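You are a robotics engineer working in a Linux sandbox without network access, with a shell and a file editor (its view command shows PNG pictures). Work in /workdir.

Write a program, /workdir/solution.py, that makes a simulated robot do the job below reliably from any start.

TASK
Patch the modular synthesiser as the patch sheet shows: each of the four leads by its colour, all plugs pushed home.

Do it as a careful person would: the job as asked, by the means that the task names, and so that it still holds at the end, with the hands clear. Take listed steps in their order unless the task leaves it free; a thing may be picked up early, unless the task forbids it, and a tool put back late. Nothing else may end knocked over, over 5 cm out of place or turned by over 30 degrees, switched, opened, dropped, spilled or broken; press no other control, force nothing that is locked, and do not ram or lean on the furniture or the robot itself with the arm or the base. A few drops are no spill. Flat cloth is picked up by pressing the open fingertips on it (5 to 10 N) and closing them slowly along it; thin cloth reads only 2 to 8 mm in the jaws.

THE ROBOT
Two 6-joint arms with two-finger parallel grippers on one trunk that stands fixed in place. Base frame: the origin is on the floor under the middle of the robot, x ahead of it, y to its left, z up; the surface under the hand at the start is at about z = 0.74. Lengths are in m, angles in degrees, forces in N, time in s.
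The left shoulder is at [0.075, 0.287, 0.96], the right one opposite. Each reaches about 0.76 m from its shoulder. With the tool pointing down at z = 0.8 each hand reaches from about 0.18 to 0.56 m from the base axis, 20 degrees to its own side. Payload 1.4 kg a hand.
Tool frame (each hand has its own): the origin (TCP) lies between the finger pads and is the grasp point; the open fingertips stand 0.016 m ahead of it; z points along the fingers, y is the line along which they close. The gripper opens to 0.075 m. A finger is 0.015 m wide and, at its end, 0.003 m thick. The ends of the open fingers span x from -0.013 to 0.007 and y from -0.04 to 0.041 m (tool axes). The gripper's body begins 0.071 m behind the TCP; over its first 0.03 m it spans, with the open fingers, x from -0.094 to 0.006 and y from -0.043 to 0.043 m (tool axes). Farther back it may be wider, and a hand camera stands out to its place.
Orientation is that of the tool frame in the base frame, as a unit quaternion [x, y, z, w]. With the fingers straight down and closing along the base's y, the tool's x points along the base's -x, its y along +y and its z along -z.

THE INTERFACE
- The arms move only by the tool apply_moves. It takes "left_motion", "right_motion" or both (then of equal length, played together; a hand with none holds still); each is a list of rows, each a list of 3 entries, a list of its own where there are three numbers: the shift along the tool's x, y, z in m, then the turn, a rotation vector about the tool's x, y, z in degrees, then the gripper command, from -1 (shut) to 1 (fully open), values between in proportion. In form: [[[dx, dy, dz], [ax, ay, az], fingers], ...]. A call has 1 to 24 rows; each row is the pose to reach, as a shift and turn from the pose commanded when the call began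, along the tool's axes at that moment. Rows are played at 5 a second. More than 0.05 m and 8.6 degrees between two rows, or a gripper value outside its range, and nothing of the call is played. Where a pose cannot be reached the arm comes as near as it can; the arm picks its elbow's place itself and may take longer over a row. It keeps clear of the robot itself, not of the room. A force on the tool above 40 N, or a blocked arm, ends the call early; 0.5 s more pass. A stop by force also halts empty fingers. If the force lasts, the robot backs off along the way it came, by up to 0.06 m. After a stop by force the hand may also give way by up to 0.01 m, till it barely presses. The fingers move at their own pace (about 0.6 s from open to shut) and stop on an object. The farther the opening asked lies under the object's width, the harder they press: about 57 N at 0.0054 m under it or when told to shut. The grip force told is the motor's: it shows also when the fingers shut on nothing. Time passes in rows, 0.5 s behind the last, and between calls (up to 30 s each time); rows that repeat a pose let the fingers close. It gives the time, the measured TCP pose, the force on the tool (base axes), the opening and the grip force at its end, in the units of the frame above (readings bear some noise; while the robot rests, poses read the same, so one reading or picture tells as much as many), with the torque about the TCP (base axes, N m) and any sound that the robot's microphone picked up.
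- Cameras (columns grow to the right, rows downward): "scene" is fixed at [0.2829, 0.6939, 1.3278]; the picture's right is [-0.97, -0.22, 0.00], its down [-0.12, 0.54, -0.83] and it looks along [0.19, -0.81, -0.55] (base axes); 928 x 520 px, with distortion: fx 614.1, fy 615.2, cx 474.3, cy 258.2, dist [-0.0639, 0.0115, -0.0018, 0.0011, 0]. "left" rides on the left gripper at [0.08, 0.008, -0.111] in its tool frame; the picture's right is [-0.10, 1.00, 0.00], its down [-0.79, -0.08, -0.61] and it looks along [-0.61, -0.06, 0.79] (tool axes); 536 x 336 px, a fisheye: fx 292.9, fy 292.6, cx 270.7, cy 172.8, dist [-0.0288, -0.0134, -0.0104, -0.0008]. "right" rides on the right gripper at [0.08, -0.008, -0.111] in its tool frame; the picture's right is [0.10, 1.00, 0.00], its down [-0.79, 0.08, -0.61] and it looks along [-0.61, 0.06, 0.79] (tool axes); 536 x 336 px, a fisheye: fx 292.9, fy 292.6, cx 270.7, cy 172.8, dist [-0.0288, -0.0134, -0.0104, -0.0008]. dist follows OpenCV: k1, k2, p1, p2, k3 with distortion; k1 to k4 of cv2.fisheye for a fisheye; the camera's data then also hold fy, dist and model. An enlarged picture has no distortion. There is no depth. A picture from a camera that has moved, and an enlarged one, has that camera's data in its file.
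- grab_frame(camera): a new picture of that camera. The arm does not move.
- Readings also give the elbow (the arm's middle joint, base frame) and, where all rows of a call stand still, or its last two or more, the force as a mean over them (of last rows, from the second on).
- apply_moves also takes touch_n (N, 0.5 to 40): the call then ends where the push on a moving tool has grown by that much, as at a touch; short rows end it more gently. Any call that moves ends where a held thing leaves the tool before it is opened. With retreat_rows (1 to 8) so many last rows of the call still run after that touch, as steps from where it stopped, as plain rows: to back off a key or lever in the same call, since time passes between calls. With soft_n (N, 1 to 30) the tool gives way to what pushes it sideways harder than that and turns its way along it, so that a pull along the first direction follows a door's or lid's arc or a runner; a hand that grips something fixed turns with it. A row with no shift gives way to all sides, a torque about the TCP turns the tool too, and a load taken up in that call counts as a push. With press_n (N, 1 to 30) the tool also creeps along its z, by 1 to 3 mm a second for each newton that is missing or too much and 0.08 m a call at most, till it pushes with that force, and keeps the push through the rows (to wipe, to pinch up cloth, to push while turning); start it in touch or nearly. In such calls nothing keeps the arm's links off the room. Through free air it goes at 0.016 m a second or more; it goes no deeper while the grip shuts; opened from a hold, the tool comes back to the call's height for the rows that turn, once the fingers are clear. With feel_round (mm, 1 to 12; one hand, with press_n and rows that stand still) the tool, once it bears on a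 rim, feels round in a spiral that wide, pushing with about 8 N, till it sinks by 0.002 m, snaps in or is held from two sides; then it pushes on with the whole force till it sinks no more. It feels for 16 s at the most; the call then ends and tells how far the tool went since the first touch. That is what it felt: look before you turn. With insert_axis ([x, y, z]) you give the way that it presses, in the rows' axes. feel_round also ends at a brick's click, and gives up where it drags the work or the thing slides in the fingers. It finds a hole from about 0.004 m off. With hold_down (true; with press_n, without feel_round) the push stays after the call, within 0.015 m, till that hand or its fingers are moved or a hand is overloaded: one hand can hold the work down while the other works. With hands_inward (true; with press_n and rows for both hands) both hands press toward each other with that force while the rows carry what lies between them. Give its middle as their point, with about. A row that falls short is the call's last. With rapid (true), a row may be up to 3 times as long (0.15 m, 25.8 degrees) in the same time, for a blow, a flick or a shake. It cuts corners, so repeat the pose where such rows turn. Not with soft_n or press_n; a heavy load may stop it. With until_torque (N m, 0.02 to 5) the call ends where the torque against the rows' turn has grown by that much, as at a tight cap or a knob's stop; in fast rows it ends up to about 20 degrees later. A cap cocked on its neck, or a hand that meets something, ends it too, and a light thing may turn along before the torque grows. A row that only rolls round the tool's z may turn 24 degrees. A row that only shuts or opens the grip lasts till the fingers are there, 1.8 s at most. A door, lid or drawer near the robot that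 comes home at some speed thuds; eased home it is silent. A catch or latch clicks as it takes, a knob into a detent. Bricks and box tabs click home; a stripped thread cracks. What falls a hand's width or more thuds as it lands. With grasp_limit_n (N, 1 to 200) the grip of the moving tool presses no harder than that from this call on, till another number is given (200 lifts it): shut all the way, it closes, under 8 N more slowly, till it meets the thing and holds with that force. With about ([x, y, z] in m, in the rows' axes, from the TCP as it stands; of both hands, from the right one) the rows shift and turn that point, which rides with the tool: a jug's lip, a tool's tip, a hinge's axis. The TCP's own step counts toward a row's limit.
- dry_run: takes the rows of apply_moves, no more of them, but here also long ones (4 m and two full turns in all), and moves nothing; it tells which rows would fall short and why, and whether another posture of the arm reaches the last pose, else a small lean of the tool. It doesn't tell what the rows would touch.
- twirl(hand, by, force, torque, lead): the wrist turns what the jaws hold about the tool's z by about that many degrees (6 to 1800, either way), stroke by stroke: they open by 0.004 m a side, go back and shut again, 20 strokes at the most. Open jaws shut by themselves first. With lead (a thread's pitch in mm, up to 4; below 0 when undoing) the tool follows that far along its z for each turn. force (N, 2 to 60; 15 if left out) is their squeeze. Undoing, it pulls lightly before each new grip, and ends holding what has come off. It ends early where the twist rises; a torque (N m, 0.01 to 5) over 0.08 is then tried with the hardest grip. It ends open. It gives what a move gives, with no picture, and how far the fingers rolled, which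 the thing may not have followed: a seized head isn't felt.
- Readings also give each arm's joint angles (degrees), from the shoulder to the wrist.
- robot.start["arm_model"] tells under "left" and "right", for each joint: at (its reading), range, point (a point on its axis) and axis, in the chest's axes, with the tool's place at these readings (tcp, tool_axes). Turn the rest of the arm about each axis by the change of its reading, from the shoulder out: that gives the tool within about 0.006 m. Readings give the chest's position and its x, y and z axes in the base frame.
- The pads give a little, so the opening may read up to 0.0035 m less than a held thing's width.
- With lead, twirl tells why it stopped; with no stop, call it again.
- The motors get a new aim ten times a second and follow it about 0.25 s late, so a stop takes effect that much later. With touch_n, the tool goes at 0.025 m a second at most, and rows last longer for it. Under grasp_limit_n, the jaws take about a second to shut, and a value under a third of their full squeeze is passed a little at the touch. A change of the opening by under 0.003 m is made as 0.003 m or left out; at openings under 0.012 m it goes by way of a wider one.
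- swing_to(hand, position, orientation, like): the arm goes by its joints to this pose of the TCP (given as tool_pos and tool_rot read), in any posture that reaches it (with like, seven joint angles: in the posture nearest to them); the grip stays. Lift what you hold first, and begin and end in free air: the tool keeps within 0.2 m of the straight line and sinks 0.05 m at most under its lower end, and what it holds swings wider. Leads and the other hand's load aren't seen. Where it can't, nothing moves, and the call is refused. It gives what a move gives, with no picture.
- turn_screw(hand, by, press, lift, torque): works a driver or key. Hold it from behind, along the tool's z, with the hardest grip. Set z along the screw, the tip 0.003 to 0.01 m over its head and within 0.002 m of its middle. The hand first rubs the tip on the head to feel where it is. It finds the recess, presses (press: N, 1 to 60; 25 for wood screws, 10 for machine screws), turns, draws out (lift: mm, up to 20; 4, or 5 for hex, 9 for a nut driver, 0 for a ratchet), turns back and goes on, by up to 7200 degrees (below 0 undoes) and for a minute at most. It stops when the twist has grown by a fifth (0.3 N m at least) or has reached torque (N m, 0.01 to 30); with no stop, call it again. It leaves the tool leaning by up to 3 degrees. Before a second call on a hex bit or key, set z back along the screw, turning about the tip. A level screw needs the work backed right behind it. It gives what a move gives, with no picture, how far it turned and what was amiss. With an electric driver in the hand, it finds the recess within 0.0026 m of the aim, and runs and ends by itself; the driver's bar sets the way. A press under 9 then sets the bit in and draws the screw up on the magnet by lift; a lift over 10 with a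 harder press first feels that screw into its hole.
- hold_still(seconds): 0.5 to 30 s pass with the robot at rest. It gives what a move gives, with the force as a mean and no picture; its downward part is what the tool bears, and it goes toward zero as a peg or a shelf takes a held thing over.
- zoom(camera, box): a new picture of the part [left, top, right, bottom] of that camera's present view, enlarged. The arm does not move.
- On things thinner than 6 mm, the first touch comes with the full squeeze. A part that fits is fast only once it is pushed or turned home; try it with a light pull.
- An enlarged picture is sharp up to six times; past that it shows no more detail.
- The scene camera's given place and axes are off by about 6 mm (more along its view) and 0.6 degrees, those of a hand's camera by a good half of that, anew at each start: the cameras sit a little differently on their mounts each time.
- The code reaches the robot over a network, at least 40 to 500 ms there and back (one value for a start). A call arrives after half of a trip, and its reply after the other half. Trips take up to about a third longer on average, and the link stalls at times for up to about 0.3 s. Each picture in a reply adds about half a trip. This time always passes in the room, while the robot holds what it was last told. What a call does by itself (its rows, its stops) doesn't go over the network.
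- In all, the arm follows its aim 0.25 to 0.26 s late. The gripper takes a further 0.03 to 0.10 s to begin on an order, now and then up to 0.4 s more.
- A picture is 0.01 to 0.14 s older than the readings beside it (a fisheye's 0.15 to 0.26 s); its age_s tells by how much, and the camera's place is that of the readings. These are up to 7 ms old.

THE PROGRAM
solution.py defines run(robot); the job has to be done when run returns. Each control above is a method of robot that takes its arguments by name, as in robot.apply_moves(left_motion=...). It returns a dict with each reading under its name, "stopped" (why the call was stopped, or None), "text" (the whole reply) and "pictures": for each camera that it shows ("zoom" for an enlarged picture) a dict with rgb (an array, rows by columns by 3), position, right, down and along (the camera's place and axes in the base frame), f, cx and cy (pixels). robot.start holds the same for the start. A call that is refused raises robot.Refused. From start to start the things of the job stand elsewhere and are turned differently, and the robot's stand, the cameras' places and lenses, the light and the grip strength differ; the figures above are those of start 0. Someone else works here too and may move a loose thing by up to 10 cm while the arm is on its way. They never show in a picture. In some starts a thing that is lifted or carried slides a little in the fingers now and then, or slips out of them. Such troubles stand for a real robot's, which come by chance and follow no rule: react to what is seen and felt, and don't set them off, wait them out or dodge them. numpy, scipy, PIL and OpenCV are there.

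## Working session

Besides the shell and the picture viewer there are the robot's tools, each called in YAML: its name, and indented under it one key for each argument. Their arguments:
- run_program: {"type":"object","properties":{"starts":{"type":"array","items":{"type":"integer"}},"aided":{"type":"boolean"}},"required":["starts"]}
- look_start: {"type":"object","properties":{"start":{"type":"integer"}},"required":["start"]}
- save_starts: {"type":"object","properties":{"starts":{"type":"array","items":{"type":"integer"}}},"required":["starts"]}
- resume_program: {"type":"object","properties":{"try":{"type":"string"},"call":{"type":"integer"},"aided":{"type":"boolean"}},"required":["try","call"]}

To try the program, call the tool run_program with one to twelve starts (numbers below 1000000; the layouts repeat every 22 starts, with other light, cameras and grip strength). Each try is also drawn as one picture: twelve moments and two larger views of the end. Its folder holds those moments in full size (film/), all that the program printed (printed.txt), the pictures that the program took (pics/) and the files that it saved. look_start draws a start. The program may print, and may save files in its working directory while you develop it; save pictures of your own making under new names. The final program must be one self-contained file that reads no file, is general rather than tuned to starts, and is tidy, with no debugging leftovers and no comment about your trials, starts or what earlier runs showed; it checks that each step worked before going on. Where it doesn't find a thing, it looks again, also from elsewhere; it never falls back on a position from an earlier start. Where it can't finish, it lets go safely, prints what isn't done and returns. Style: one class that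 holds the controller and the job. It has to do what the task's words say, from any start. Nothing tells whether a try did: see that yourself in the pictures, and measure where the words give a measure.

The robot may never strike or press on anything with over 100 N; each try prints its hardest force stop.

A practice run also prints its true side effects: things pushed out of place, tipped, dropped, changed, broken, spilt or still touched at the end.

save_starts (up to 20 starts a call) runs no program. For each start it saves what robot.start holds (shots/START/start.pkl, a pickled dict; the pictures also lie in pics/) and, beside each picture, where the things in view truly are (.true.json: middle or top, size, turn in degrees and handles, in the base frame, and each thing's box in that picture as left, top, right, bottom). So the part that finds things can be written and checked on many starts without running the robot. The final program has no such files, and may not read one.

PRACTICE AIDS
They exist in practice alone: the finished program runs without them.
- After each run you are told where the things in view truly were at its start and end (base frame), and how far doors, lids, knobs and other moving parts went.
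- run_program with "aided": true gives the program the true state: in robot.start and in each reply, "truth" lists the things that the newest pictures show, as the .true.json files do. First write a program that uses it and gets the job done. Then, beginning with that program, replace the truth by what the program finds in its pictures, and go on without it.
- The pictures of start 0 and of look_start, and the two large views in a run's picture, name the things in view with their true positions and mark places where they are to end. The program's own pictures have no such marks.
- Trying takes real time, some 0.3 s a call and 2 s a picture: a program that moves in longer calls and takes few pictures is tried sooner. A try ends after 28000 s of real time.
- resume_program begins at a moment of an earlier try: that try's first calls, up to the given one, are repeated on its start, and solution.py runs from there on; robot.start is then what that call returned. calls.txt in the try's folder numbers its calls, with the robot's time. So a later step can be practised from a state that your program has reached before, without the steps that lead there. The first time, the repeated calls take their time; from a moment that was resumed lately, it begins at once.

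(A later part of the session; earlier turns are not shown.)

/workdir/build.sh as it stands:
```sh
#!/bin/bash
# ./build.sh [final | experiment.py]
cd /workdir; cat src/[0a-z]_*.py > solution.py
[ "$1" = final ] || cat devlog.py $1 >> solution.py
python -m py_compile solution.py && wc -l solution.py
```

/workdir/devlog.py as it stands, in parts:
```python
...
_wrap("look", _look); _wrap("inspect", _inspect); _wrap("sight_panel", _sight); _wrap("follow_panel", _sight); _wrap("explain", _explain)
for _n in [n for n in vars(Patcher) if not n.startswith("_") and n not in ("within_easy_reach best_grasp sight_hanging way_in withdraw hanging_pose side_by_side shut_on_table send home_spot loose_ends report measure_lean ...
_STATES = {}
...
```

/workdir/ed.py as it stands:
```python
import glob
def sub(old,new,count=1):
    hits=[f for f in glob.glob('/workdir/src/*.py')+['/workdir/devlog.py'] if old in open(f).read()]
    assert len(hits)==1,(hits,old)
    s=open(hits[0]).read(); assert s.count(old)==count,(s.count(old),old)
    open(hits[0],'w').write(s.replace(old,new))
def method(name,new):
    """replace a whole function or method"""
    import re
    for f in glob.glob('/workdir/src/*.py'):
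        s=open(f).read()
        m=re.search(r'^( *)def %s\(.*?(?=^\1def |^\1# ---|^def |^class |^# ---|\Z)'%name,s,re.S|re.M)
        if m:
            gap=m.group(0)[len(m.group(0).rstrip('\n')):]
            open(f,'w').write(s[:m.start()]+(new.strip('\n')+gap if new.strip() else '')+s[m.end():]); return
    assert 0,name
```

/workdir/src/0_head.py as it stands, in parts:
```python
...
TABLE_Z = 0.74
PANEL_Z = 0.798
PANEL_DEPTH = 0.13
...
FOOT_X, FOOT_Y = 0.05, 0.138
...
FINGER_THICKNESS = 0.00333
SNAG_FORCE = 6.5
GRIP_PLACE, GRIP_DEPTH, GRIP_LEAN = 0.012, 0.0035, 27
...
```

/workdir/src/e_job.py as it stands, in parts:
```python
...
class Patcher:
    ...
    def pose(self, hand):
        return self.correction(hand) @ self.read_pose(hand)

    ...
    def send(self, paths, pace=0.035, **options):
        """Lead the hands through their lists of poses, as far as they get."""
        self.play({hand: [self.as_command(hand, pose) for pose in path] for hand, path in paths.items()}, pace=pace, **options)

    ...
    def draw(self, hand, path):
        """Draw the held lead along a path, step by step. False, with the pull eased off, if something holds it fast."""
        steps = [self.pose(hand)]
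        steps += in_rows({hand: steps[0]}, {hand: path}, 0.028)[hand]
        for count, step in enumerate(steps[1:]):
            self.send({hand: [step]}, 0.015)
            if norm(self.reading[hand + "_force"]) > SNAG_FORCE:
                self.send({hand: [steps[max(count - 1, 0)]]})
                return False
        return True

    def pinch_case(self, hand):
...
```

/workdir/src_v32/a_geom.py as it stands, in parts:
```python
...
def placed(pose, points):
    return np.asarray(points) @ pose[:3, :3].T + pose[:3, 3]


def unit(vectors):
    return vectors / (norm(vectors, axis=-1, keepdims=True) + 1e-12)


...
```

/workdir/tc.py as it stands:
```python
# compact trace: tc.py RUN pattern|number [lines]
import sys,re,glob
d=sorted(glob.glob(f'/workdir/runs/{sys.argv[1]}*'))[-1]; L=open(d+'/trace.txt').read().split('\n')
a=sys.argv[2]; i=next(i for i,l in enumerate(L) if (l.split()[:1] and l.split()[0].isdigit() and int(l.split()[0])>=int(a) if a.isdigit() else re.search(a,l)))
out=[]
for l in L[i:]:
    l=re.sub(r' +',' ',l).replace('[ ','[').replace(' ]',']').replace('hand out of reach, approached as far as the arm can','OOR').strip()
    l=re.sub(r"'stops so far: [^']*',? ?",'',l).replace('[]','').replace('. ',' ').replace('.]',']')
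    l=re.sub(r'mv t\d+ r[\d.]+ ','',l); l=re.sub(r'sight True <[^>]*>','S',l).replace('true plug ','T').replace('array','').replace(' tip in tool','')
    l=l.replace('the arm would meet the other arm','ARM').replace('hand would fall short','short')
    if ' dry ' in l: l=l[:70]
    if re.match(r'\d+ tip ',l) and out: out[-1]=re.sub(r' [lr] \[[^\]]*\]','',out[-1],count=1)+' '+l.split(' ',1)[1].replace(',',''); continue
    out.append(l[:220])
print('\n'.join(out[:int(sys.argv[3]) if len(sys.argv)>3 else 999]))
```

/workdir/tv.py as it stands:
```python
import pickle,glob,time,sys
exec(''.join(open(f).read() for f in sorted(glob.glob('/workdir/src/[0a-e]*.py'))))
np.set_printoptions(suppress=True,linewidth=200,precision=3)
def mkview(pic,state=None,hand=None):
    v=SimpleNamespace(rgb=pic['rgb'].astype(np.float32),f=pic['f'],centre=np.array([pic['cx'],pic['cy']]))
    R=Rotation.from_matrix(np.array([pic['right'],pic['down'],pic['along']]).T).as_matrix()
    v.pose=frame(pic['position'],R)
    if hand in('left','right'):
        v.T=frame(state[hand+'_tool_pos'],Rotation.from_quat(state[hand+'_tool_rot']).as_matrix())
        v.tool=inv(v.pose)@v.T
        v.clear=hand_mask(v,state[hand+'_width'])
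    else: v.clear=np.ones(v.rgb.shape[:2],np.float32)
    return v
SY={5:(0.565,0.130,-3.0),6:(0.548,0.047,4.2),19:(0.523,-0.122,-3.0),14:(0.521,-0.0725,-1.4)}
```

```bash
cd /workdir && python - <<'EOF'
import re,glob,numpy as np
for f in sorted(glob.glob('runs/03[5-9]*/trace.txt')):
    T=open(f).read(); m=re.search(r'explain True.*<\[ *([\d.]+) +(-?[\d.]+) .*h(-?\d+)>',T)
    if not m: continue
    px,py=float(m.group(1)),float(m.group(2))
    cur=None; mx=[]; fl=[]
    for l in T.split('\n'):
        if '> draw ' in l: cur=[]
        elif '< draw ' in l and cur is not None:
            if 'False' in l: fl.append((l.split()[0],cur[-6:]))
            else: mx.append(max([c[1] for c in cur]+[0]))
            cur=None
        elif cur is not None:
            m=re.search(r' [lr] \[([^\]]*)\].*F\[([^\]]*)\]',l)
            if m:
                p=np.array(m.group(1).split(),float); F=np.array(m.group(2).split(),float)
                a=np.array([px-69,np.clip(p[1],py-138,py+138),740]); d=(a-p)/np.linalg.norm(a-p)
                cur.append((round(p[2]),round(float(F@d),1)))
    print(f.split('/')[1],mx,fl)
EOF
```

```text
035_start220 [2.8, 2.5, 1.1, 1.3] []
035_start222 [1.5, 1.3, 1.2, 2.8] []
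035_start223 [1.1, 3.9, 1.8, 2.6] []
035_start225 [1.8, 1.2, 1.8, 1.3, 2.2, 1.4] []
035_start226 [1.2, 1.3, 0.3, 1.8, 0.8, 1.2, 1.7] [('200', [(816, 2.5), (839, 2.1), (865, 2.0), (895, 0.3), (924, 1.4), (877, -0.4)])]
035_start228 [1.5, 1.7, 3.0, 2.2] []
035_start229 [1.1, 5.0, 2.1, 1.8] []
035_start230 [4.8, 4.8, 4.1, 0.8, 1.6] []
036_start231 [3.2, 0.8, 1.6, 2.0, 1.1, 1.2, 3.4, 0.6, 1.8, 0.9, 2.7, 1.8, 3.0, 1.3] [('717', [(972, 1.6), (986, -0.5), (1000, 1.1), (1015, -1.1), (1029, 2.4), (998, -1.2)])]
036_start232 [1.2, 1.0, 1.2, 1.0, 0.5, 1.8, 0.6, 1.9, 1.4, 4.4] []
036_start235 [3.0, 1.4, 2.8, 1.3, 1.6, 2.0, 1.3] [('582', [(882, 0.2), (907, -0.1), (935, 0.5), (958, 0.9), (905, -0.7)])]
036_start236 [2.6, 1.4, 1.6, 2.1, 2.6, 1.6, 2.4, 1.3, 1.1, 1.8] []
036_start237 [1.4, 1.4, 0.3, 1.3, 0.6, 1.4, 2.2] [('276', [(791, 1.2), (813, 3.0), (838, 4.3), (863, 5.5), (887, 6.5), (851, -0.7)])]
```

```bash
cd /workdir && cat > /tmp/p.py <<'EOF'
from ed import *
sub('''            if norm(self.reading[hand + "_force"]) > SNAG_FORCE:
                self.send({hand: [steps[max(count - 1, 0)]]})
                return False
        return True
''','''            if self.pull_on(hand) > SNAG_FORCE:
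                self.send({hand: [steps[max(count - 1, 0)]]})
                return False
        return True

    def pull_on(self, hand):
        """How hard a hand is pulled toward the bottom of the synthesiser's front."""
        here = placed(inv(self.panel), self.pose(hand)[:3, 3])
        edge = np.array([-PANEL_DEPTH / 2, np.clip(here[1], -FOOT_Y, FOOT_Y), TABLE_Z - PANEL_Z])
        return self.reading[hand + "_force"] @ self.panel[:3, :3] @ unit(edge - here)
''')
sub('''SNAG_FORCE = 6.5''','''SNAG_FORCE = 6.2''')
sub('''"within_easy_reach best''','''"pull_on within_easy_reach best''')
EOF
PYTHONPATH=. python /tmp/p.py; ./build.sh; cp -r src src_v33
```

```text
1830 solution.py
```

run_program:
  starts: [221,224,227,233,234,237,238,239,240,241]
  aided: true

```text
start 221: the program ran to its end; ended at 751 s after 542 calls; force stops 0; side effects: none; picture: runs/037_start221/film.png
truly, at the start (base frame, m): red synthesiser lead middle [0.458, 0.053, 0.743]; red patch plug middle [0.364, 0.055, 0.745], turned -78.0 degrees; red patch plug middle [0.374, 0.012, 0.745], turned -78.0 degrees; yellow synthesiser lead middle [0.352, -0.289, 0.743]; yellow patch plug middle [0.286, -0.221, 0.745], turned -122.0 degrees; yellow patch plug middle [0.263, -0.259, 0.745], turned -122.0 degrees; green synthesiser lead middle [0.399, 0.166, 0.743]; green patch plug middle [0.311, 0.199, 0.745], turned -97.0 degrees; green patch plug middle [0.306, 0.155, 0.745], turned -97.0 degrees; blue synthesiser lead middle [0.432, -0.147, 0.743]; blue patch plug middle [0.339, -0.134, 0.745], turned -85.0 degrees; blue patch plug middle [0.343, -0.178, 0.745], turned -85.0 degrees; amplifier knob middle [0.567, -0.176, 0.805], turned to 0.0 degrees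 (shut -135.0, open 135.0); envelope knob middle [0.56, -0.117, 0.805], turned to 0.0 degrees (shut -135.0, open 135.0); oscillator knob middle [0.54, 0.062, 0.805], turned to 0.0 degrees (shut -135.0, open 135.0); wave knob middle [0.553, -0.057, 0.805], turned to 0.0 degrees (shut -135.0, open 135.0)
truly, at the end (base frame, m): red synthesiser lead middle [0.54, 0.04, 0.883]; red patch plug middle [0.511, 0.013, 0.808], turned -167.0 degrees; red patch plug middle [0.504, 0.073, 0.808], turned -133.0 degrees; yellow synthesiser lead middle [0.517, -0.015, 0.889]; yellow patch plug middle [0.517, -0.046, 0.808], turned -61.0 degrees; yellow patch plug middle [0.48, -0.005, 0.808], turned 9.0 degrees; green synthesiser lead middle [0.552, -0.165, 0.875]; green patch plug middle [0.527, -0.136, 0.808], turned -110.0 degrees; green patch plug middle [0.5, -0.184, 0.808], turned 44.0 degrees; blue synthesiser lead middle [0.551, -0.083, 0.872]; blue patch plug middle [0.531, -0.165, 0.808], turned 69.0 degrees; blue patch plug middle [0.514, -0.017, 0.808], turned -2.0 degrees; amplifier knob middle [0.566, -0.177, 0.805], turned to 0.0 degrees (shut -135.0, open 135.0); envelope knob middle [0.559, -0.117, 0.805], turned to 0.0 degrees (shut -135.0, open 135.0); oscillator knob middle [0.539, 0.062, 0.805], turned to 0.0 degrees (shut -135.0, open 135.0); wave knob middle [0.553, -0.057, 0.805], turned to 0.0 degrees (shut -135.0, open 135.0)
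truly, parts that move: amplifier knob turns from -135 (shut) to 135 (open) degrees: 0 at the start, 0 to 0 on the way, 0 at the end; envelope knob turns from -135 (shut) to 135 (open) degrees: 0 at the start, 0 to 0 on the way, 0 at the end; oscillator knob turns from -135 (shut) to 135 (open) degrees: 0 at the start, 0 to 0 on the way, 0 at the end; wave knob turns from -135 (shut) to 135 (open) degrees: 0 at the start, 0 to 0 on the way, 0 at the end; filter knob turns from -135 (shut) to 135 (open) degrees: 0 at the start, 0 to 0 on the way, 0 at the end
calls 542 real 1546

start 224: the program ran to its end; ended at 621 s after 552 calls; force stops 0; side effects: none; picture: runs/037_start224/film.png
truly, at the start (base frame, m): red synthesiser lead middle [0.514, 0.122, 0.743]; red patch plug middle [0.42, 0.126, 0.745], turned -79.0 degrees; red patch plug middle [0.429, 0.077, 0.746], turned -76.0 degrees; yellow synthesiser lead middle [0.396, -0.158, 0.743]; yellow patch plug middle [0.302, -0.146, 0.745], turned -84.0 degrees; yellow patch plug middle [0.307, -0.189, 0.745], turned -84.0 degrees; green synthesiser lead middle [0.413, 0.222, 0.743]; green patch plug middle [0.321, 0.242, 0.745], turned -88.0 degrees; green patch plug middle [0.323, 0.198, 0.745], turned -88.0 degrees; blue synthesiser lead middle [0.453, 0.074, 0.743]; blue patch plug middle [0.359, 0.082, 0.745], turned -82.0 degrees; blue patch plug middle [0.365, 0.039, 0.745], turned -82.0 degrees; oscillator knob middle [0.576, 0.189, 0.805], turned to 0.0 degrees (shut -135.0, open 135.0); filter knob middle [0.579, 0.129, 0.805], turned to 0.0 degrees (shut -135.0, open 135.0); wave knob middle [0.581, 0.069, 0.805], turned to 0.0 degrees (shut -135.0, open 135.0); modular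 synthesiser middle [0.559, 0.068, 0.77], turned -88.0 degrees
truly, at the end (base frame, m): red synthesiser lead middle [0.535, 0.183, 0.869]; red patch plug middle [0.541, 0.203, 0.808], turned -69.0 degrees; red patch plug middle [0.543, 0.143, 0.808], turned 14.0 degrees; yellow synthesiser lead middle [0.545, 0.129, 0.861]; yellow patch plug middle [0.511, 0.127, 0.808], turned 52.0 degrees; yellow patch plug middle [0.545, 0.083, 0.808], turned -63.0 degrees; green synthesiser lead middle [0.547, -0.035, 0.891]; green patch plug middle [0.517, -0.053, 0.808], turned -180.0 degrees; green patch plug middle [0.548, -0.007, 0.808], turned -116.0 degrees; blue synthesiser lead middle [0.554, 0.045, 0.884]; blue patch plug middle [0.544, 0.113, 0.808], turned -47.0 degrees; blue patch plug middle [0.549, -0.037, 0.808], turned 142.0 degrees; oscillator knob middle [0.576, 0.189, 0.805], turned to 0.0 degrees (shut -135.0, open 135.0); filter knob middle [0.578, 0.129, 0.805], turned to 0.0 degrees (shut -135.0, open 135.0); amplifier knob middle [0.583, -0.051, 0.805], turned to 0.0 degrees (shut -135.0, open 135.0); wave knob middle [0.58, 0.069, 0.805], turned to 0.0 degrees (shut -135.0, open 135.0)
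truly, parts that move: oscillator knob turns from -135 (shut) to 135 (open) degrees: 0 at the start, 0 to 0 on the way, 0 at the end; filter knob turns from -135 (shut) to 135 (open) degrees: 0 at the start, 0 to 0 on the way, 0 at the end; wave knob turns from -135 (shut) to 135 (open) degrees: 0 at the start, 0 to 0 on the way, 0 at the end; amplifier knob turns from -135 (shut) to 135 (open) degrees: 0 at the start, 0 to 0 on the way, 0 at the end; envelope knob turns from -135 (shut) to 135 (open) degrees: 0 at the start, 0 to 0 on the way, 0 at the end
calls 552 real 1424

start 227: the simulator could not run this start; take another

start 233: the program ran to its end; ended at 962 s after 629 calls; force stops 0; side effects: none; picture: runs/037_start233/film.png
truly, at the start (base frame, m): red synthesiser lead middle [0.456, 0.112, 0.743]; red patch plug middle [0.366, 0.14, 0.745], turned -94.0 degrees; red patch plug middle [0.363, 0.096, 0.745], turned -94.0 degrees; yellow synthesiser lead middle [0.514, -0.3, 0.743]; yellow patch plug middle [0.42, -0.3, 0.745], turned -77.0 degrees; yellow patch plug middle [0.43, -0.342, 0.745], turned -77.0 degrees; green synthesiser lead middle [0.484, 0.191, 0.742]; green patch plug middle [0.428, 0.235, 0.745], turned -104.0 degrees; green patch plug middle [0.417, 0.192, 0.745], turned -104.0 degrees; blue synthesiser lead middle [0.463, -0.117, 0.743]; blue patch plug middle [0.372, -0.096, 0.745], turned -90.0 degrees; blue patch plug middle [0.372, -0.14, 0.745], turned -90.0 degrees; amplifier knob middle [0.571, -0.083, 0.805], turned to 0.0 degrees (shut -135.0, open 135.0); oscillator knob middle [0.571, 0.157, 0.805], turned to 0.0 degrees (shut -135.0, open 135.0); filter knob middle [0.571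, 0.097, 0.805], turned to 0.0 degrees (shut -135.0, open 135.0); envelope knob middle [0.571, -0.023, 0.805], turned to 0.0 degrees (shut -135.0, open 135.0)
truly, at the end (base frame, m): red synthesiser lead middle [0.578, 0.142, 0.872]; red patch plug middle [0.535, 0.112, 0.808], turned -165.0 degrees; red patch plug middle [0.535, 0.172, 0.808], turned 14.0 degrees; yellow synthesiser lead middle [0.53, 0.059, 0.894]; yellow patch plug middle [0.502, 0.097, 0.808], turned 34.0 degrees; yellow patch plug middle [0.535, 0.052, 0.808], turned -125.0 degrees; green synthesiser lead middle [0.54, -0.053, 0.871]; green patch plug middle [0.502, -0.083, 0.808], turned 178.0 degrees; green patch plug middle [0.535, -0.038, 0.808], turned 40.0 degrees; blue synthesiser lead middle [0.57, 0.017, 0.849]; blue patch plug middle [0.535, -0.068, 0.808], turned -87.0 degrees; blue patch plug middle [0.535, 0.082, 0.808], turned 63.0 degrees; oscillator knob middle [0.569, 0.157, 0.805], turned to -0.0 degrees (shut -135.0, open 135.0); filter knob middle [0.569, 0.097, 0.805], turned to -0.0 degrees (shut -135.0, open 135.0); amplifier knob middle [0.569, -0.083, 0.805], turned to -0.0 degrees (shut -135.0, open 135.0); wave knob middle [0.569, 0.037, 0.805], turned to -0.0 degrees (shut -135.0, open 135.0)
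truly, parts that move: amplifier knob turns from -135 (shut) to 135 (open) degrees: 0 at the start, 0 to 0 on the way, -0 at the end; oscillator knob turns from -135 (shut) to 135 (open) degrees: 0 at the start, 0 to 0 on the way, -0 at the end; filter knob turns from -135 (shut) to 135 (open) degrees: 0 at the start, 0 to 0 on the way, -0 at the end; envelope knob turns from -135 (shut) to 135 (open) degrees: 0 at the start, 0 to 0 on the way, -0 at the end; wave knob turns from -135 (shut) to 135 (open) degrees: 0 at the start, 0 to 0 on the way, -0 at the end
calls 629 real 1924

start 234: the program ran to its end; ended at 598 s after 544 calls; force stops 0; side effects: none; picture: runs/037_start234/film.png
truly, at the start (base frame, m): red synthesiser lead middle [0.482, 0.02, 0.742]; red patch plug middle [0.398, 0.062, 0.745], turned -103.0 degrees; red patch plug middle [0.388, 0.019, 0.745], turned -103.0 degrees; yellow synthesiser lead middle [0.377, -0.285, 0.743]; yellow patch plug middle [0.29, -0.251, 0.745], turned -98.0 degrees; yellow patch plug middle [0.283, -0.294, 0.745], turned -98.0 degrees; green synthesiser lead middle [0.388, 0.121, 0.743]; green patch plug middle [0.331, 0.196, 0.745], turned -129.0 degrees; green patch plug middle [0.304, 0.162, 0.745], turned -129.0 degrees; blue synthesiser lead middle [0.422, -0.144, 0.743]; blue patch plug middle [0.328, -0.138, 0.745], turned -80.0 degrees; blue patch plug middle [0.336, -0.182, 0.745], turned -80.0 degrees; amplifier knob middle [0.54, -0.192, 0.805], turned to -0.0 degrees (shut -135.0, open 135.0); envelope knob middle [0.541, -0.132, 0.805], turned to -0.0 degrees (shut -135.0, open 135.0); wave knob middle [0.543, -0.073, 0.805], turned to -0.0 degrees (shut -135.0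, open 135.0); modular synthesiser middle [0.521, -0.072, 0.77], turned -91.0 degrees
truly, at the end (base frame, m): red synthesiser lead middle [0.56, 0.031, 0.862]; red patch plug middle [0.51, 0.003, 0.808], turned -143.0 degrees; red patch plug middle [0.512, 0.063, 0.808], turned -47.0 degrees; yellow synthesiser lead middle [0.515, -0.02, 0.888]; yellow patch plug middle [0.509, -0.057, 0.808], turned 5.0 degrees; yellow patch plug middle [0.477, -0.011, 0.808], turned -3.0 degrees; green synthesiser lead middle [0.529, -0.181, 0.848]; green patch plug middle [0.507, -0.147, 0.808], turned -115.0 degrees; green patch plug middle [0.473, -0.191, 0.808], turned 124.0 degrees; blue synthesiser lead middle [0.549, -0.099, 0.849]; blue patch plug middle [0.506, -0.176, 0.808], turned -143.0 degrees; blue patch plug middle [0.51, -0.027, 0.808], turned -28.0 degrees; amplifier knob middle [0.54, -0.192, 0.805], turned to 0.0 degrees (shut -135.0, open 135.0); envelope knob middle [0.541, -0.132, 0.805], turned to 0.0 degrees (shut -135.0, open 135.0); wave knob middle [0.543, -0.073, 0.805], turned to 0.0 degrees (shut -135.0, open 135.0); modular synthesiser middle [0.521, -0.072, 0.77], turned -91.0 degrees
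truly, parts that move: amplifier knob turns from -135 (shut) to 135 (open) degrees: -0 at the start, -0 to -0 on the way, 0 at the end; envelope knob turns from -135 (shut) to 135 (open) degrees: -0 at the start, -0 to -0 on the way, 0 at the end; wave knob turns from -135 (shut) to 135 (open) degrees: -0 at the start, -0 to -0 on the way, 0 at the end; oscillator knob turns from -135 (shut) to 135 (open) degrees: -0 at the start, -0 to -0 on the way, 0 at the end; filter knob turns from -135 (shut) to 135 (open) degrees: -0 at the start, -0 to -0 on the way, 0 at the end
calls 544 real 1404

start 237: the program ran to its end; ended at 614 s after 530 calls; force stops 0; side effects: none; picture: runs/037_start237/film.png
truly, at the start (base frame, m): red synthesiser lead middle [0.4, -0.034, 0.743]; red patch plug middle [0.313, 0.002, 0.745], turned -99.0 degrees; red patch plug middle [0.307, -0.042, 0.745], turned -99.0 degrees; yellow synthesiser lead middle [0.418, -0.269, 0.743]; yellow patch plug middle [0.334, -0.226, 0.745], turned -104.0 degrees; yellow patch plug middle [0.324, -0.268, 0.745], turned -104.0 degrees; green synthesiser lead middle [0.331, 0.064, 0.743]; green patch plug middle [0.241, 0.093, 0.745], turned -94.0 degrees; green patch plug middle [0.238, 0.049, 0.745], turned -94.0 degrees; blue synthesiser lead middle [0.473, -0.179, 0.743]; blue patch plug middle [0.395, -0.135, 0.745], turned -114.0 degrees; blue patch plug middle [0.377, -0.175, 0.745], turned -114.0 degrees; amplifier knob middle [0.541, -0.207, 0.805], turned to -0.0 degrees (shut -135.0, open 135.0); oscillator knob middle [0.566, 0.032, 0.805], turned to -0.0 degrees (shut -135.0, open 135.0); filter knob middle [0.56, -0.028, 0.805], turned to -0.0 degrees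 (shut -135.0, open 135.0); envelope knob middle [0.548, -0.147, 0.805], turned to -0.0 degrees (shut -135.0, open 135.0)
truly, at the end (base frame, m): red synthesiser lead middle [0.571, 0.011, 0.845]; red patch plug middle [0.534, 0.05, 0.808], turned 44.0 degrees; red patch plug middle [0.528, -0.009, 0.808], turned -75.0 degrees; yellow synthesiser lead middle [0.518, -0.062, 0.892]; yellow patch plug middle [0.493, -0.021, 0.808], turned 81.0 degrees; yellow patch plug middle [0.522, -0.069, 0.808], turned -96.0 degrees; green synthesiser lead middle [0.506, -0.188, 0.891]; green patch plug middle [0.475, -0.2, 0.808], turned 171.0 degrees; green patch plug middle [0.512, -0.158, 0.808], turned -123.0 degrees; blue synthesiser lead middle [0.556, -0.115, 0.852]; blue patch plug middle [0.509, -0.188, 0.808], turned -144.0 degrees; blue patch plug middle [0.525, -0.039, 0.808], turned -37.0 degrees; amplifier knob middle [0.541, -0.207, 0.805], turned to -0.0 degrees (shut -135.0, open 135.0); envelope knob middle [0.548, -0.147, 0.805], turned to -0.0 degrees (shut -135.0, open 135.0); wave knob middle [0.554, -0.087, 0.805], turned to -0.0 degrees (shut -135.0, open 135.0); modular synthesiser middle [0.532, -0.085, 0.77], turned -96.0 degrees
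truly, parts that move: amplifier knob turns from -135 (shut) to 135 (open) degrees: -0 at the start, -0 to -0 on the way, -0 at the end; oscillator knob turns from -135 (shut) to 135 (open) degrees: -0 at the start, -0 to -0 on the way, -0 at the end; filter knob turns from -135 (shut) to 135 (open) degrees: -0 at the start, -0 to -0 on the way, 0 at the end; envelope knob turns from -135 (shut) to 135 (open) degrees: -0 at the start, -0 to -0 on the way, -0 at the end; wave knob turns from -135 (shut) to 135 (open) degrees: -0 at the start, -0 to -0 on the way, -0 at the end
calls 530 real 1258

start 238: the program ran to its end; ended at 1271 s after 926 calls; force stops 0; side effects: none; picture: runs/037_start238/film.png
truly, at the start (base frame, m): red synthesiser lead middle [0.47, 0.147, 0.742]; red patch plug middle [0.381, 0.118, 0.745], turned -59.0 degrees; red patch plug middle [0.404, 0.079, 0.746], turned -57.0 degrees; yellow synthesiser lead middle [0.347, -0.202, 0.743]; yellow patch plug middle [0.255, -0.18, 0.745], turned -90.0 degrees; yellow patch plug middle [0.255, -0.224, 0.745], turned -90.0 degrees; green synthesiser lead middle [0.447, 0.205, 0.745]; green patch plug middle [0.391, 0.28, 0.745], turned -129.0 degrees; green patch plug middle [0.36, 0.242, 0.745], turned -127.0 degrees; blue synthesiser lead middle [0.429, -0.127, 0.743]; blue patch plug middle [0.354, -0.072, 0.745], turned -113.0 degrees; blue patch plug middle [0.337, -0.112, 0.745], turned -113.0 degrees; oscillator knob middle [0.54, 0.113, 0.805], turned to 0.0 degrees (shut -135.0, open 135.0); filter knob middle [0.54, 0.053, 0.805], turned to 0.0 degrees (shut -135.0, open 135.0); amplifier knob middle [0.543, -0.127, 0.805], turned to 0.0 degrees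 (shut -135.0, open 135.0); envelope knob middle [0.542, -0.067, 0.805], turned to 0.0 degrees (shut -135.0, open 135.0)
truly, at the end (base frame, m): red synthesiser lead middle [0.553, 0.093, 0.856]; red patch plug middle [0.505, 0.073, 0.808], turned 166.0 degrees; red patch plug middle [0.507, 0.133, 0.808], turned -32.0 degrees; yellow synthesiser lead middle [0.507, 0.044, 0.89]; yellow patch plug middle [0.504, 0.013, 0.808], turned -65.0 degrees; yellow patch plug middle [0.472, 0.058, 0.808], turned 1.0 degrees; green synthesiser lead middle [0.493, -0.081, 0.894]; green patch plug middle [0.502, -0.077, 0.808], turned -51.0 degrees; green patch plug middle [0.468, -0.121, 0.808], turned 147.0 degrees; blue synthesiser lead middle [0.528, -0.026, 0.827]; blue patch plug middle [0.504, 0.043, 0.808], turned -68.0 degrees; blue patch plug middle [0.501, -0.107, 0.808], turned 79.0 degrees; amplifier knob middle [0.535, -0.123, 0.805], turned to -0.0 degrees (shut -135.0, open 135.0); oscillator knob middle [0.54, 0.117, 0.805], turned to -0.0 degrees (shut -135.0, open 135.0); envelope knob middle [0.536, -0.063, 0.805], turned to 0.0 degrees (shut -135.0, open 135.0); filter knob middle [0.539, 0.057, 0.805], turned to -0.0 degrees (shut -135.0, open 135.0)
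truly, parts that move: oscillator knob turns from -135 (shut) to 135 (open) degrees: 0 at the start, 0 to 0 on the way, -0 at the end; filter knob turns from -135 (shut) to 135 (open) degrees: 0 at the start, 0 to 0 on the way, -0 at the end; amplifier knob turns from -135 (shut) to 135 (open) degrees: 0 at the start, 0 to 0 on the way, -0 at the end; envelope knob turns from -135 (shut) to 135 (open) degrees: 0 at the start, 0 to 0 on the way, 0 at the end; wave knob turns from -135 (shut) to 135 (open) degrees: 0 at the start, 0 to 0 on the way, -0 at the end
Trouble with the blue lead: the lead is caught under the synthesiser.
Trouble with the blue lead: the lead is caught under the synthesiser.
Trouble with the blue lead: the lead is caught under the synthesiser.
calls 926 real 2740

start 239: the program ran to its end; ended at 573 s after 554 calls; force stops 0; side effects: none; picture: runs/037_start239/film.png
truly, at the start (base frame, m): red synthesiser lead middle [0.428, -0.061, 0.743]; red patch plug middle [0.335, -0.074, 0.745], turned -69.0 degrees; red patch plug middle [0.351, -0.115, 0.746], turned -69.0 degrees; yellow synthesiser lead middle [0.337, -0.23, 0.743]; yellow patch plug middle [0.249, -0.262, 0.745], turned -56.0 degrees; yellow patch plug middle [0.273, -0.299, 0.745], turned -57.0 degrees; green synthesiser lead middle [0.339, 0.062, 0.743]; green patch plug middle [0.279, 0.135, 0.745], turned -126.0 degrees; green patch plug middle [0.253, 0.099, 0.745], turned -126.0 degrees; blue synthesiser lead middle [0.338, -0.133, 0.743]; blue patch plug middle [0.245, -0.135, 0.745], turned -75.0 degrees; blue patch plug middle [0.256, -0.178, 0.745], turned -75.0 degrees; amplifier knob middle [0.539, -0.243, 0.805], turned to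 -0.0 degrees (shut -135.0, open 135.0); envelope knob middle [0.542, -0.183, 0.805], turned to -0.0 degrees (shut -135.0, open 135.0); oscillator knob middle [0.551, -0.003, 0.805], turned to -0.0 degrees (shut -135.0, open 135.0); wave knob middle [0.545, -0.123, 0.805], turned to -0.0 degrees (shut -135.0, open 135.0)
truly, at the end (base frame, m): red synthesiser lead middle [0.54, -0.005, 0.885]; red patch plug middle [0.515, -0.046, 0.808], turned 43.0 degrees; red patch plug middle [0.518, 0.014, 0.808], turned -47.0 degrees; yellow synthesiser lead middle [0.539, -0.075, 0.865]; yellow patch plug middle [0.482, -0.06, 0.808], turned 130.0 degrees; yellow patch plug middle [0.512, -0.106, 0.808], turned -70.0 degrees; green synthesiser lead middle [0.528, -0.232, 0.845]; green patch plug middle [0.508, -0.196, 0.808], turned -123.0 degrees; green patch plug middle [0.473, -0.239, 0.808], turned 123.0 degrees; blue synthesiser lead middle [0.542, -0.159, 0.844]; blue patch plug middle [0.514, -0.076, 0.808], turned 49.0 degrees; blue patch plug middle [0.506, -0.226, 0.808], turned -79.0 degrees; amplifier knob middle [0.539, -0.243, 0.805], turned to -0.0 degrees (shut -135.0, open 135.0); envelope knob middle [0.542, -0.183, 0.805], turned to -0.0 degrees (shut -135.0, open 135.0); wave knob middle [0.545, -0.123, 0.805], turned to -0.0 degrees (shut -135.0, open 135.0); modular synthesiser middle [0.523, -0.122, 0.77], turned -93.0 degrees
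truly, parts that move: amplifier knob turns from -135 (shut) to 135 (open) degrees: -0 at the start, -0 to -0 on the way, -0 at the end; envelope knob turns from -135 (shut) to 135 (open) degrees: -0 at the start, -0 to -0 on the way, -0 at the end; oscillator knob turns from -135 (shut) to 135 (open) degrees: -0 at the start, -0 to -0 on the way, 0 at the end; wave knob turns from -135 (shut) to 135 (open) degrees: -0 at the start, -0 to -0 on the way, -0 at the end; filter knob turns from -135 (shut) to 135 (open) degrees: -0 at the start, -0 to -0 on the way, -0 at the end
calls 554 real 1241

start 240: the program ran to its end; ended at 521 s after 453 calls; force stops 0; side effects: none; picture: runs/037_start240/film.png
truly, at the start (base frame, m): red synthesiser lead middle [0.336, 0.17, 0.743]; red patch plug middle [0.244, 0.192, 0.745], turned -90.0 degrees; red patch plug middle [0.244, 0.148, 0.745], turned -90.0 degrees; yellow synthesiser lead middle [0.418, -0.188, 0.743]; yellow patch plug middle [0.338, -0.138, 0.745], turned -109.0 degrees; yellow patch plug middle [0.324, -0.18, 0.745], turned -109.0 degrees; green synthesiser lead middle [0.398, 0.282, 0.743]; green patch plug middle [0.305, 0.273, 0.745], turned -71.0 degrees; green patch plug middle [0.319, 0.232, 0.745], turned -71.0 degrees; blue synthesiser lead middle [0.338, 0.036, 0.743]; blue patch plug middle [0.247, 0.056, 0.745], turned -89.0 degrees; blue patch plug middle [0.248, 0.012, 0.745], turned -89.0 degrees; oscillator knob middle [0.539, 0.188, 0.805], turned to -0.0 degrees (shut -135.0, open 135.0); filter knob middle [0.539, 0.128, 0.805], turned to -0.0 degrees (shut -135.0, open 135.0); wave knob middle [0.539, 0.068, 0.805], turned to -0.0 degrees (shut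 -135.0, open 135.0); modular synthesiser middle [0.517, 0.068, 0.77], turned -90.0 degrees
truly, at the end (base frame, m): red synthesiser lead middle [0.52, 0.166, 0.892]; red patch plug middle [0.505, 0.143, 0.808], turned 174.0 degrees; red patch plug middle [0.504, 0.203, 0.808], turned -110.0 degrees; yellow synthesiser lead middle [0.507, 0.115, 0.89]; yellow patch plug middle [0.505, 0.083, 0.808], turned -62.0 degrees; yellow patch plug middle [0.472, 0.128, 0.808], turned 3.0 degrees; green synthesiser lead middle [0.526, -0.042, 0.846]; green patch plug middle [0.506, -0.007, 0.808], turned -116.0 degrees; green patch plug middle [0.473, -0.052, 0.808], turned 156.0 degrees; blue synthesiser lead middle [0.546, 0.041, 0.855]; blue patch plug middle [0.505, 0.113, 0.808], turned -116.0 degrees; blue patch plug middle [0.506, -0.037, 0.808], turned 50.0 degrees; oscillator knob middle [0.539, 0.188, 0.805], turned to -0.0 degrees (shut -135.0, open 135.0); filter knob middle [0.539, 0.128, 0.805], turned to -0.0 degrees (shut -135.0, open 135.0); wave knob middle [0.539, 0.068, 0.805], turned to -0.0 degrees (shut -135.0, open 135.0); amplifier knob middle [0.54, -0.052, 0.805], turned to -0.0 degrees (shut -135.0, open 135.0)
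truly, parts that move: oscillator knob turns from -135 (shut) to 135 (open) degrees: -0 at the start, -0 to -0 on the way, -0 at the end; filter knob turns from -135 (shut) to 135 (open) degrees: -0 at the start, -0 to -0 on the way, -0 at the end; wave knob turns from -135 (shut) to 135 (open) degrees: -0 at the start, -0 to -0 on the way, -0 at the end; amplifier knob turns from -135 (shut) to 135 (open) degrees: -0 at the start, -0 to -0 on the way, -0 at the end; envelope knob turns from -135 (shut) to 135 (open) degrees: -0 at the start, -0 to -0 on the way, -0 at the end
calls 453 real 1001

start 241: the program ran to its end; ended at 704 s after 587 calls; force stops 0; side effects: none; picture: runs/037_start241/film.png
truly, at the start (base frame, m): red synthesiser lead middle [0.372, 0.075, 0.743]; red patch plug middle [0.279, 0.062, 0.745], turned -69.0 degrees; red patch plug middle [0.295, 0.021, 0.745], turned -69.0 degrees; yellow synthesiser lead middle [0.444, -0.306, 0.743]; yellow patch plug middle [0.366, -0.254, 0.745], turned -110.0 degrees; yellow patch plug middle [0.351, -0.295, 0.745], turned -110.0 degrees; green synthesiser lead middle [0.427, 0.186, 0.743]; green patch plug middle [0.338, 0.212, 0.745], turned -96.0 degrees; green patch plug middle [0.333, 0.168, 0.745], turned -96.0 degrees; blue synthesiser lead middle [0.359, -0.073, 0.743]; blue patch plug middle [0.266, -0.068, 0.745], turned -80.0 degrees; blue patch plug middle [0.273, -0.112, 0.745], turned -80.0 degrees; oscillator knob middle [0.53, 0.137, 0.805], turned to -0.0 degrees (shut -135.0, open 135.0); filter knob middle [0.535, 0.078, 0.805], turned to -0.0 degrees (shut -135.0, open 135.0); wave knob middle [0.54, 0.018, 0.805], turned to -0.0 degrees (shut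 -135.0, open 135.0); modular synthesiser middle [0.518, 0.016, 0.77], turned -85.0 degrees
truly, at the end (base frame, m): red synthesiser lead middle [0.539, 0.129, 0.871]; red patch plug middle [0.494, 0.15, 0.808], turned -105.0 degrees; red patch plug middle [0.499, 0.09, 0.808], turned 50.0 degrees; yellow synthesiser lead middle [0.505, 0.077, 0.855]; yellow patch plug middle [0.467, 0.073, 0.808], turned 53.0 degrees; yellow patch plug middle [0.503, 0.03, 0.808], turned -60.0 degrees; green synthesiser lead middle [0.518, -0.091, 0.883]; green patch plug middle [0.48, -0.107, 0.808], turned -131.0 degrees; green patch plug middle [0.51, -0.059, 0.808], turned 88.0 degrees; blue synthesiser lead middle [0.532, -0.01, 0.879]; blue patch plug middle [0.512, -0.089, 0.808], turned -56.0 degrees; blue patch plug middle [0.501, 0.06, 0.808], turned 13.0 degrees; oscillator knob middle [0.529, 0.137, 0.805], turned to 0.0 degrees (shut -135.0, open 135.0); amplifier knob middle [0.547, -0.102, 0.805], turned to 0.0 degrees (shut -135.0, open 135.0); filter knob middle [0.534, 0.078, 0.805], turned to 0.0 degrees (shut -135.0, open 135.0); envelope knob middle [0.542, -0.042, 0.805], turned to 0.0 degrees (shut -135.0, open 135.0)
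truly, parts that move: oscillator knob turns from -135 (shut) to 135 (open) degrees: -0 at the start, -0 to -0 on the way, 0 at the end; filter knob turns from -135 (shut) to 135 (open) degrees: -0 at the start, -0 to -0 on the way, 0 at the end; wave knob turns from -135 (shut) to 135 (open) degrees: -0 at the start, -0 to -0 on the way, 0 at the end; amplifier knob turns from -135 (shut) to 135 (open) degrees: -0 at the start, -0 to -0 on the way, 0 at the end; envelope knob turns from -135 (shut) to 135 (open) degrees: -0 at the start, -0 to -0 on the way, 0 at the end
calls 587 real 1496
```

```bash
cd /workdir && grep -n "> patch_lead\|> pick \|< pick\|> unhook\|< draw\|> hoist\|> lay_down\| ! hoist" runs/037_start238*/trace.txt | cut -d: -f2 | cut -c1-110 | sed -n 1,75p
```

```text
 20  > patch_lead red
 28     > pick left <[401.1  75.5 745.2] h33> carrying_grasp
 40     < pick True
 40     > hoist left
 40      > unhook left
 48       < draw True
 75       < draw True
 85      < draw True
180   > lay_down
180  > patch_lead blue
188     > pick right <[349.1 -66.4 745.1] h-24> best_grasp
200     < pick True
200     > hoist right
200      > unhook right
205       < draw True
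226       < draw False
235      < draw False
235      > unhook right
253       < draw False
262      < draw False
262      > lay_down
266     ! hoist RuntimeError('the lead is caught under the synthesiser')
286     > pick right <[ 340.8 -316.   745.1] h27> carrying_grasp
299     < pick True
299     > hoist right
299      > unhook right
318       < draw False
326      < draw False
326      > unhook right
346       < draw False
354      < draw False
354      > lay_down
358     ! hoist RuntimeError('the lead is caught under the synthesiser')
371     > pick right <[ 359.3 -316.5  745.1] h28> carrying_grasp
383     < pick True
383     > hoist right
383      > unhook right
402       < draw False
410      < draw False
410      > unhook right
428       < draw False
436      < draw False
436      > lay_down
440     ! hoist RuntimeError('the lead is caught under the synthesiser')
453     > pick right <[ 526.2 -199.3  745.1] h128> carrying_grasp
466     < pick True
466     > hoist right
466      > unhook right
500       < draw True
510      < draw True
672   > lay_down
672  > patch_lead yellow
686     > pick right <[ 249.1 -180.7  745.4] h-6> best_grasp
698     < pick True
698     > hoist right
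710      < draw True
793   > lay_down
793  > patch_lead green
801     > pick left <[389.  287.8 745.1] h-40> best_grasp
813     < pick True
813     > hoist left
824      < draw True
921   > lay_down
```

```bash
cd /workdir && python tc.py 037_start238 200 72 | cut -c1-135; cat t40.py; python t40.py 037_start238 186-290 | cut -c1-200 | head -30
```

```text
200 2 r [355.9 -75.4 767.5] [-20.5 -1.5 -1] F[-0.1 0.1 -0.5] w9.1 g52
200 < pick True
200 > take_end left
200 > hoist right
200 > unhook right
200 > draw right [<[342.3 -117.2 790] h-170>]
201 2 r [352.9 -82.3 769.1] [-13.8 -1.5 -1] F[-1.8 -0.9 0.7] w9.1 g52
202 2 r [350.7 -90.9 773.9] [-7.2 -1 -0.6] F[0.6 0.7 -1.1] w9.1 g52
203 2 r [347.9 -99.9 778.4] [-0.5 -0.8 -0.5] F[-1.9 -0.2 -0.5] w9.1 g52
204 2 r [347 -107.7 782.7] [6.1 -0.4 -0.3] F[-0.8 -0.4 -0.6] w9.1 g52
205 2 r [344.9 -116.6 786.7] [12.7 -0 -0.2] F[1.8 0.2 -1.1] w9.1 g52
205 < draw True
205 > pinch_case left
206 9 l [399.6 150.9 878.7] [3.1 45.6 -2] F[-0.6 0.8 0.3] w35.9 g0
207 S
208 8 l [427.3 151.8 768.8] [2.8 45.4 -1.5] F[-0.2 -0.5 0] w35.9 g0
209 4 l [438.9 152.1 761.9] [2.2 44.7 -1.2] F[-2.6 0.3 0.6] w35.9 g0
210 4 l [438.8 152.6 761.7] [2.4 44.4 -1.1] F[-1.7 1 0.6] w13.9 g52
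211 7 l [439.1 152.2 766.8] [2.1 36.8 -1.7] F[1.6 -2.2 -9.7] w13.9 g52
212 3 l [439.3 152 767.4] [2 36.4 -1.8] F[1.5 -1.5 -9.2] w13.9 g52
213 3 l [439.8 151.9 767.9] [2.1 36.6 -1.9] F[0 -0.7 -12.6] w13.9 g52
214 3 l [440.7 152.1 769.1] [2.3 36.5 -2.1] F[4 -5.1 -14.9] w13.9 g51
215 3 l [441 152 769.1] [2.3 36.6 -2.2] F[0.3 -3.1 -14.9] w13.9 g52
216 3 l [444.1 152.5 771.8] [2.3 37.2 -2.1] F[1.8 -3.4 -17.3] w13.9 g52
217 3 l [448.7 153.3 777.2] [2.5 38.1 -1.7] F[0.2 -0.6 -14.3] w13.9 g52
217 > draw right [<[300 -314.3 790] h-160>,<[300 -314.3 970] h-160>]
218 3 r [337.3 -141.8 787.1] [14 -2.1 -0.2] F[1.2 0.4 -0.5] w9.1 g52
219 3 r [334.1 -165.6 787.1] [15.4 -3.5 -0.3] F[-1.4 -1.2 0] w9.1 g52
220 3 r [335.4 -187.3 787.3] [16.9 -4.2 0] F[1.6 0.7 -0.1] w9.1 g52
221 3 r [338.9 -206.3 786] [17.9 -3.7 0.8] F[3.1 2.2 -0.6] w9.1 g52
222 3 r [330.3 -231.4 784.9] [19 -6.1 0.9] F[0.9 1 -0.7] w9.1 g52
223 3 r [331.7 -251.4 784.8] [20.9 -6.3 1.5] F[0.7 2.1 0.1] w9.1 g52
224 3 r [340.2 -267.8 783.3] [22.4 -4.4 2] F[1.5 4.7 0.1] w9.1 g52
225 3 r [329.1 -293.1 782.2] [23 -6.9 3.3] F[3.6 5.5 -0.9] w9.1 g53
226 3 r [311.2 -262.1 787.1] [20.5 -10.9 1.5] F[-0.4 -0.8 -0.6] w9.1 g52
226 < draw False
227 18 l [436.8 151.5 762.1] [1.9 43.8 -1.4] F[-2.8 0.4 3.9] w13.9 g52
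227 > leave_case left
228 2 l [437.1 152 762.2] [2 44.1 -1.3] F[-0.2 0.1 1.4] w29.8 g0
229 7 l [396.2 152.9 839.9] [1.7 44 -0.8] F[1 -0.1 -1.2] w29.8 g0
230 9 l [303.3 267.8 972.2] [3.2 -5.5 -0.8] F[-1.4 -0.6 -1.8] w74.7 g0
230 > draw right [<[380 -262.2 1030] h-180>]
231 3 r [320.3 -261.8 811.1] [18.6 -7.6 0.7] F[1.7 0.5 0.4] w9.1 g52
232 3 r [330.2 -259.3 836.9] [16.7 -3.6 0.2] F[1.2 0.8 -0.8] w9.1 g52
233 3 r [343.5 -253.9 861.7] [15.2 1.5 0.5] F[1.9 2.3 -2.2] w9.1 g52
234 3 r [352.4 -249.1 884.3] [13.4 4.9 1.5] F[1.7 3.4 -6.6] w9.1 g53
235 3 r [326 -259.6 842.2] [16.5 -4.2 0.3] F[-2.3 -0.4 0.3] w9.1 g52
235 < draw False
235 > unhook right
235 > pinch_case left
236 9 l [400.3 151.2 879.8] [3 45.5 -1.7] F[-1.1 0.4 0.4] w35.5 g0
237 S
238 8 l [424.1 153.4 766.2] [3.4 45.5 -1.5] F[-0.6 0.8 0.2] w35.5 g0
239 4 l [437.3 151.5 762.1] [2.4 44 -1.3] F[-3.3 0.5 2.1] w35.5 g0
240 4 l [437.4 152 762.1] [2.4 43.8 -0.9] F[-2.6 1.2 0.6] w13.9 g52
241 7 l [437.5 152 767.3] [2.1 35.5 -1.6] F[-0.7 -0.8 -10.2] w13.9 g52
242 3 l [437.6 151.5 767.7] [2.1 35.2 -1.8] F[0.5 -0.3 -10.8] w13.9 g52
243 3 l [438.3 151.6 768.6] [2.2 35.2 -1.7] F[0.2 -1.3 -12.3] w13.9 g52
244 3 l [438.4 151.3 769] [2.3 35.2 -1.8] F[0.4 -1.4 -12.6] w13.9 g51
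245 3 l [439.4 151.5 769.9] [2.3 35.4 -1.9] F[0.9 -2.5 -15.1] w13.9 g52
246 3 l [443.9 152.1 775] [2.3 36.3 -1.6] F[1.1 -1.1 -15.2] w13.9 g52
247 3 l [448.3 153.2 779.4] [2.5 37.4 -1.6] F[2.8 -1.9 -14.5] w13.9 g52
247 > draw right [<[300 -312.5 790] h-160>,<[300 -312.5 970] h-160>]
248 3 r [319.5 -273.6 825.8] [18.4 -6.8 0.9] F[0.1 0.6 0.7] w9.1 g52
249 3 r [319.2 -287.1 806] [20.8 -8.3 1.4] F[0.2 1.8 0.3] w9.1 g52
250 3 r [320.2 -298.7 785.7] [23.4 -9.8 2.4] F[2.4 3.3 -0.4] w9.1 g52
251 3 r [320.6 -298.8 805.5] [23.4 -9.5 2.4] F[3.5 3.9 -1.2] w9.1 g52
252 3 r [322.4 -296.3 829.8] [23.3 -8.7 2.5] F[3.3 4.9 -2.3] w9.1 g52
253 3 r [314.2 -300.3 785] [23.2 -10.7 2.7] F[2.3 3.2 0.1] w9.1 g52
253 < draw False
254 18 l [436.1 150.9 762.9] [2 42.7 -1.3] F[0.5 1.1 1.8] w13.9 g52
254 > leave_case left
exec(open('rv.py').read().split("if __name__")[0])
V=views(sys.argv[1])
for n in V:
    if any(int(a.split('-')[0])<=n<=int(a.split('-')[1]) for a in sys.argv[2:]):
        v=V[n]; print(n,v.hand[0],[(np.round(np.array(t['centre'])*1e3).astype(int).tolist(),t['tilt'],t['yaw']+90) for t in v.truth if t['name']==v.colour+' patch plug'])
186 r [([355, -72, 745], 90, -23.0), ([339, -113, 745], 90, -22.0)]
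191 r [([355, -72, 745], 90, -23.0), ([339, -113, 745], 90, -22.0)]
194 r [([355, -72, 745], 90, -23.0), ([339, -113, 745], 90, -22.0)]
199 r [([356, -72, 745], 90, -23.0), ([339, -113, 745], 90, -22.0)]
207 l [([343, -116, 775], 89, 10.0), ([341, -116, 745], 90, -25.0)]
237 l [([324, -259, 832], 93, 13.0), ([554, -188, 746], 93, 139.0)]
270 l [([348, -309, 746], 86, 30.0), ([537, -190, 746], 94, 130.0)]
271 r [([348, -309, 746], 86, 30.0), ([537, -190, 746], 94, 130.0)]
273 l [([348, -309, 746], 86, 30.0), ([537, -190, 746], 94, 130.0)]
274 r [([348, -309, 746], 86, 30.0), ([537, -190, 746], 94, 130.0)]
276 l [([348, -309, 746], 86, 30.0), ([537, -190, 746], 94, 130.0)]
277 r [([348, -309, 746], 86, 30.0), ([537, -190, 746], 94, 130.0)]
280 l [([348, -309, 746], 86, 30.0), ([537, -190, 746], 94, 130.0)]
281 r [([348, -309, 746], 86, 30.0), ([537, -190, 746], 94, 130.0)]
283 l [([348, -309, 746], 86, 30.0), ([537, -190, 746], 94, 130.0)]
284 r [([348, -309, 746], 86, 30.0), ([537, -190, 746], 94, 130.0)]
289 r [([348, -309, 746], 86, 30.0), ([537, -190, 746], 94, 130.0)]
```

```bash
cd /workdir && python rv.py 037_start238 3 560 183 186 192 208 238 271 274 290 362
```

```text
[183, 186, 271, 274, 362]
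```

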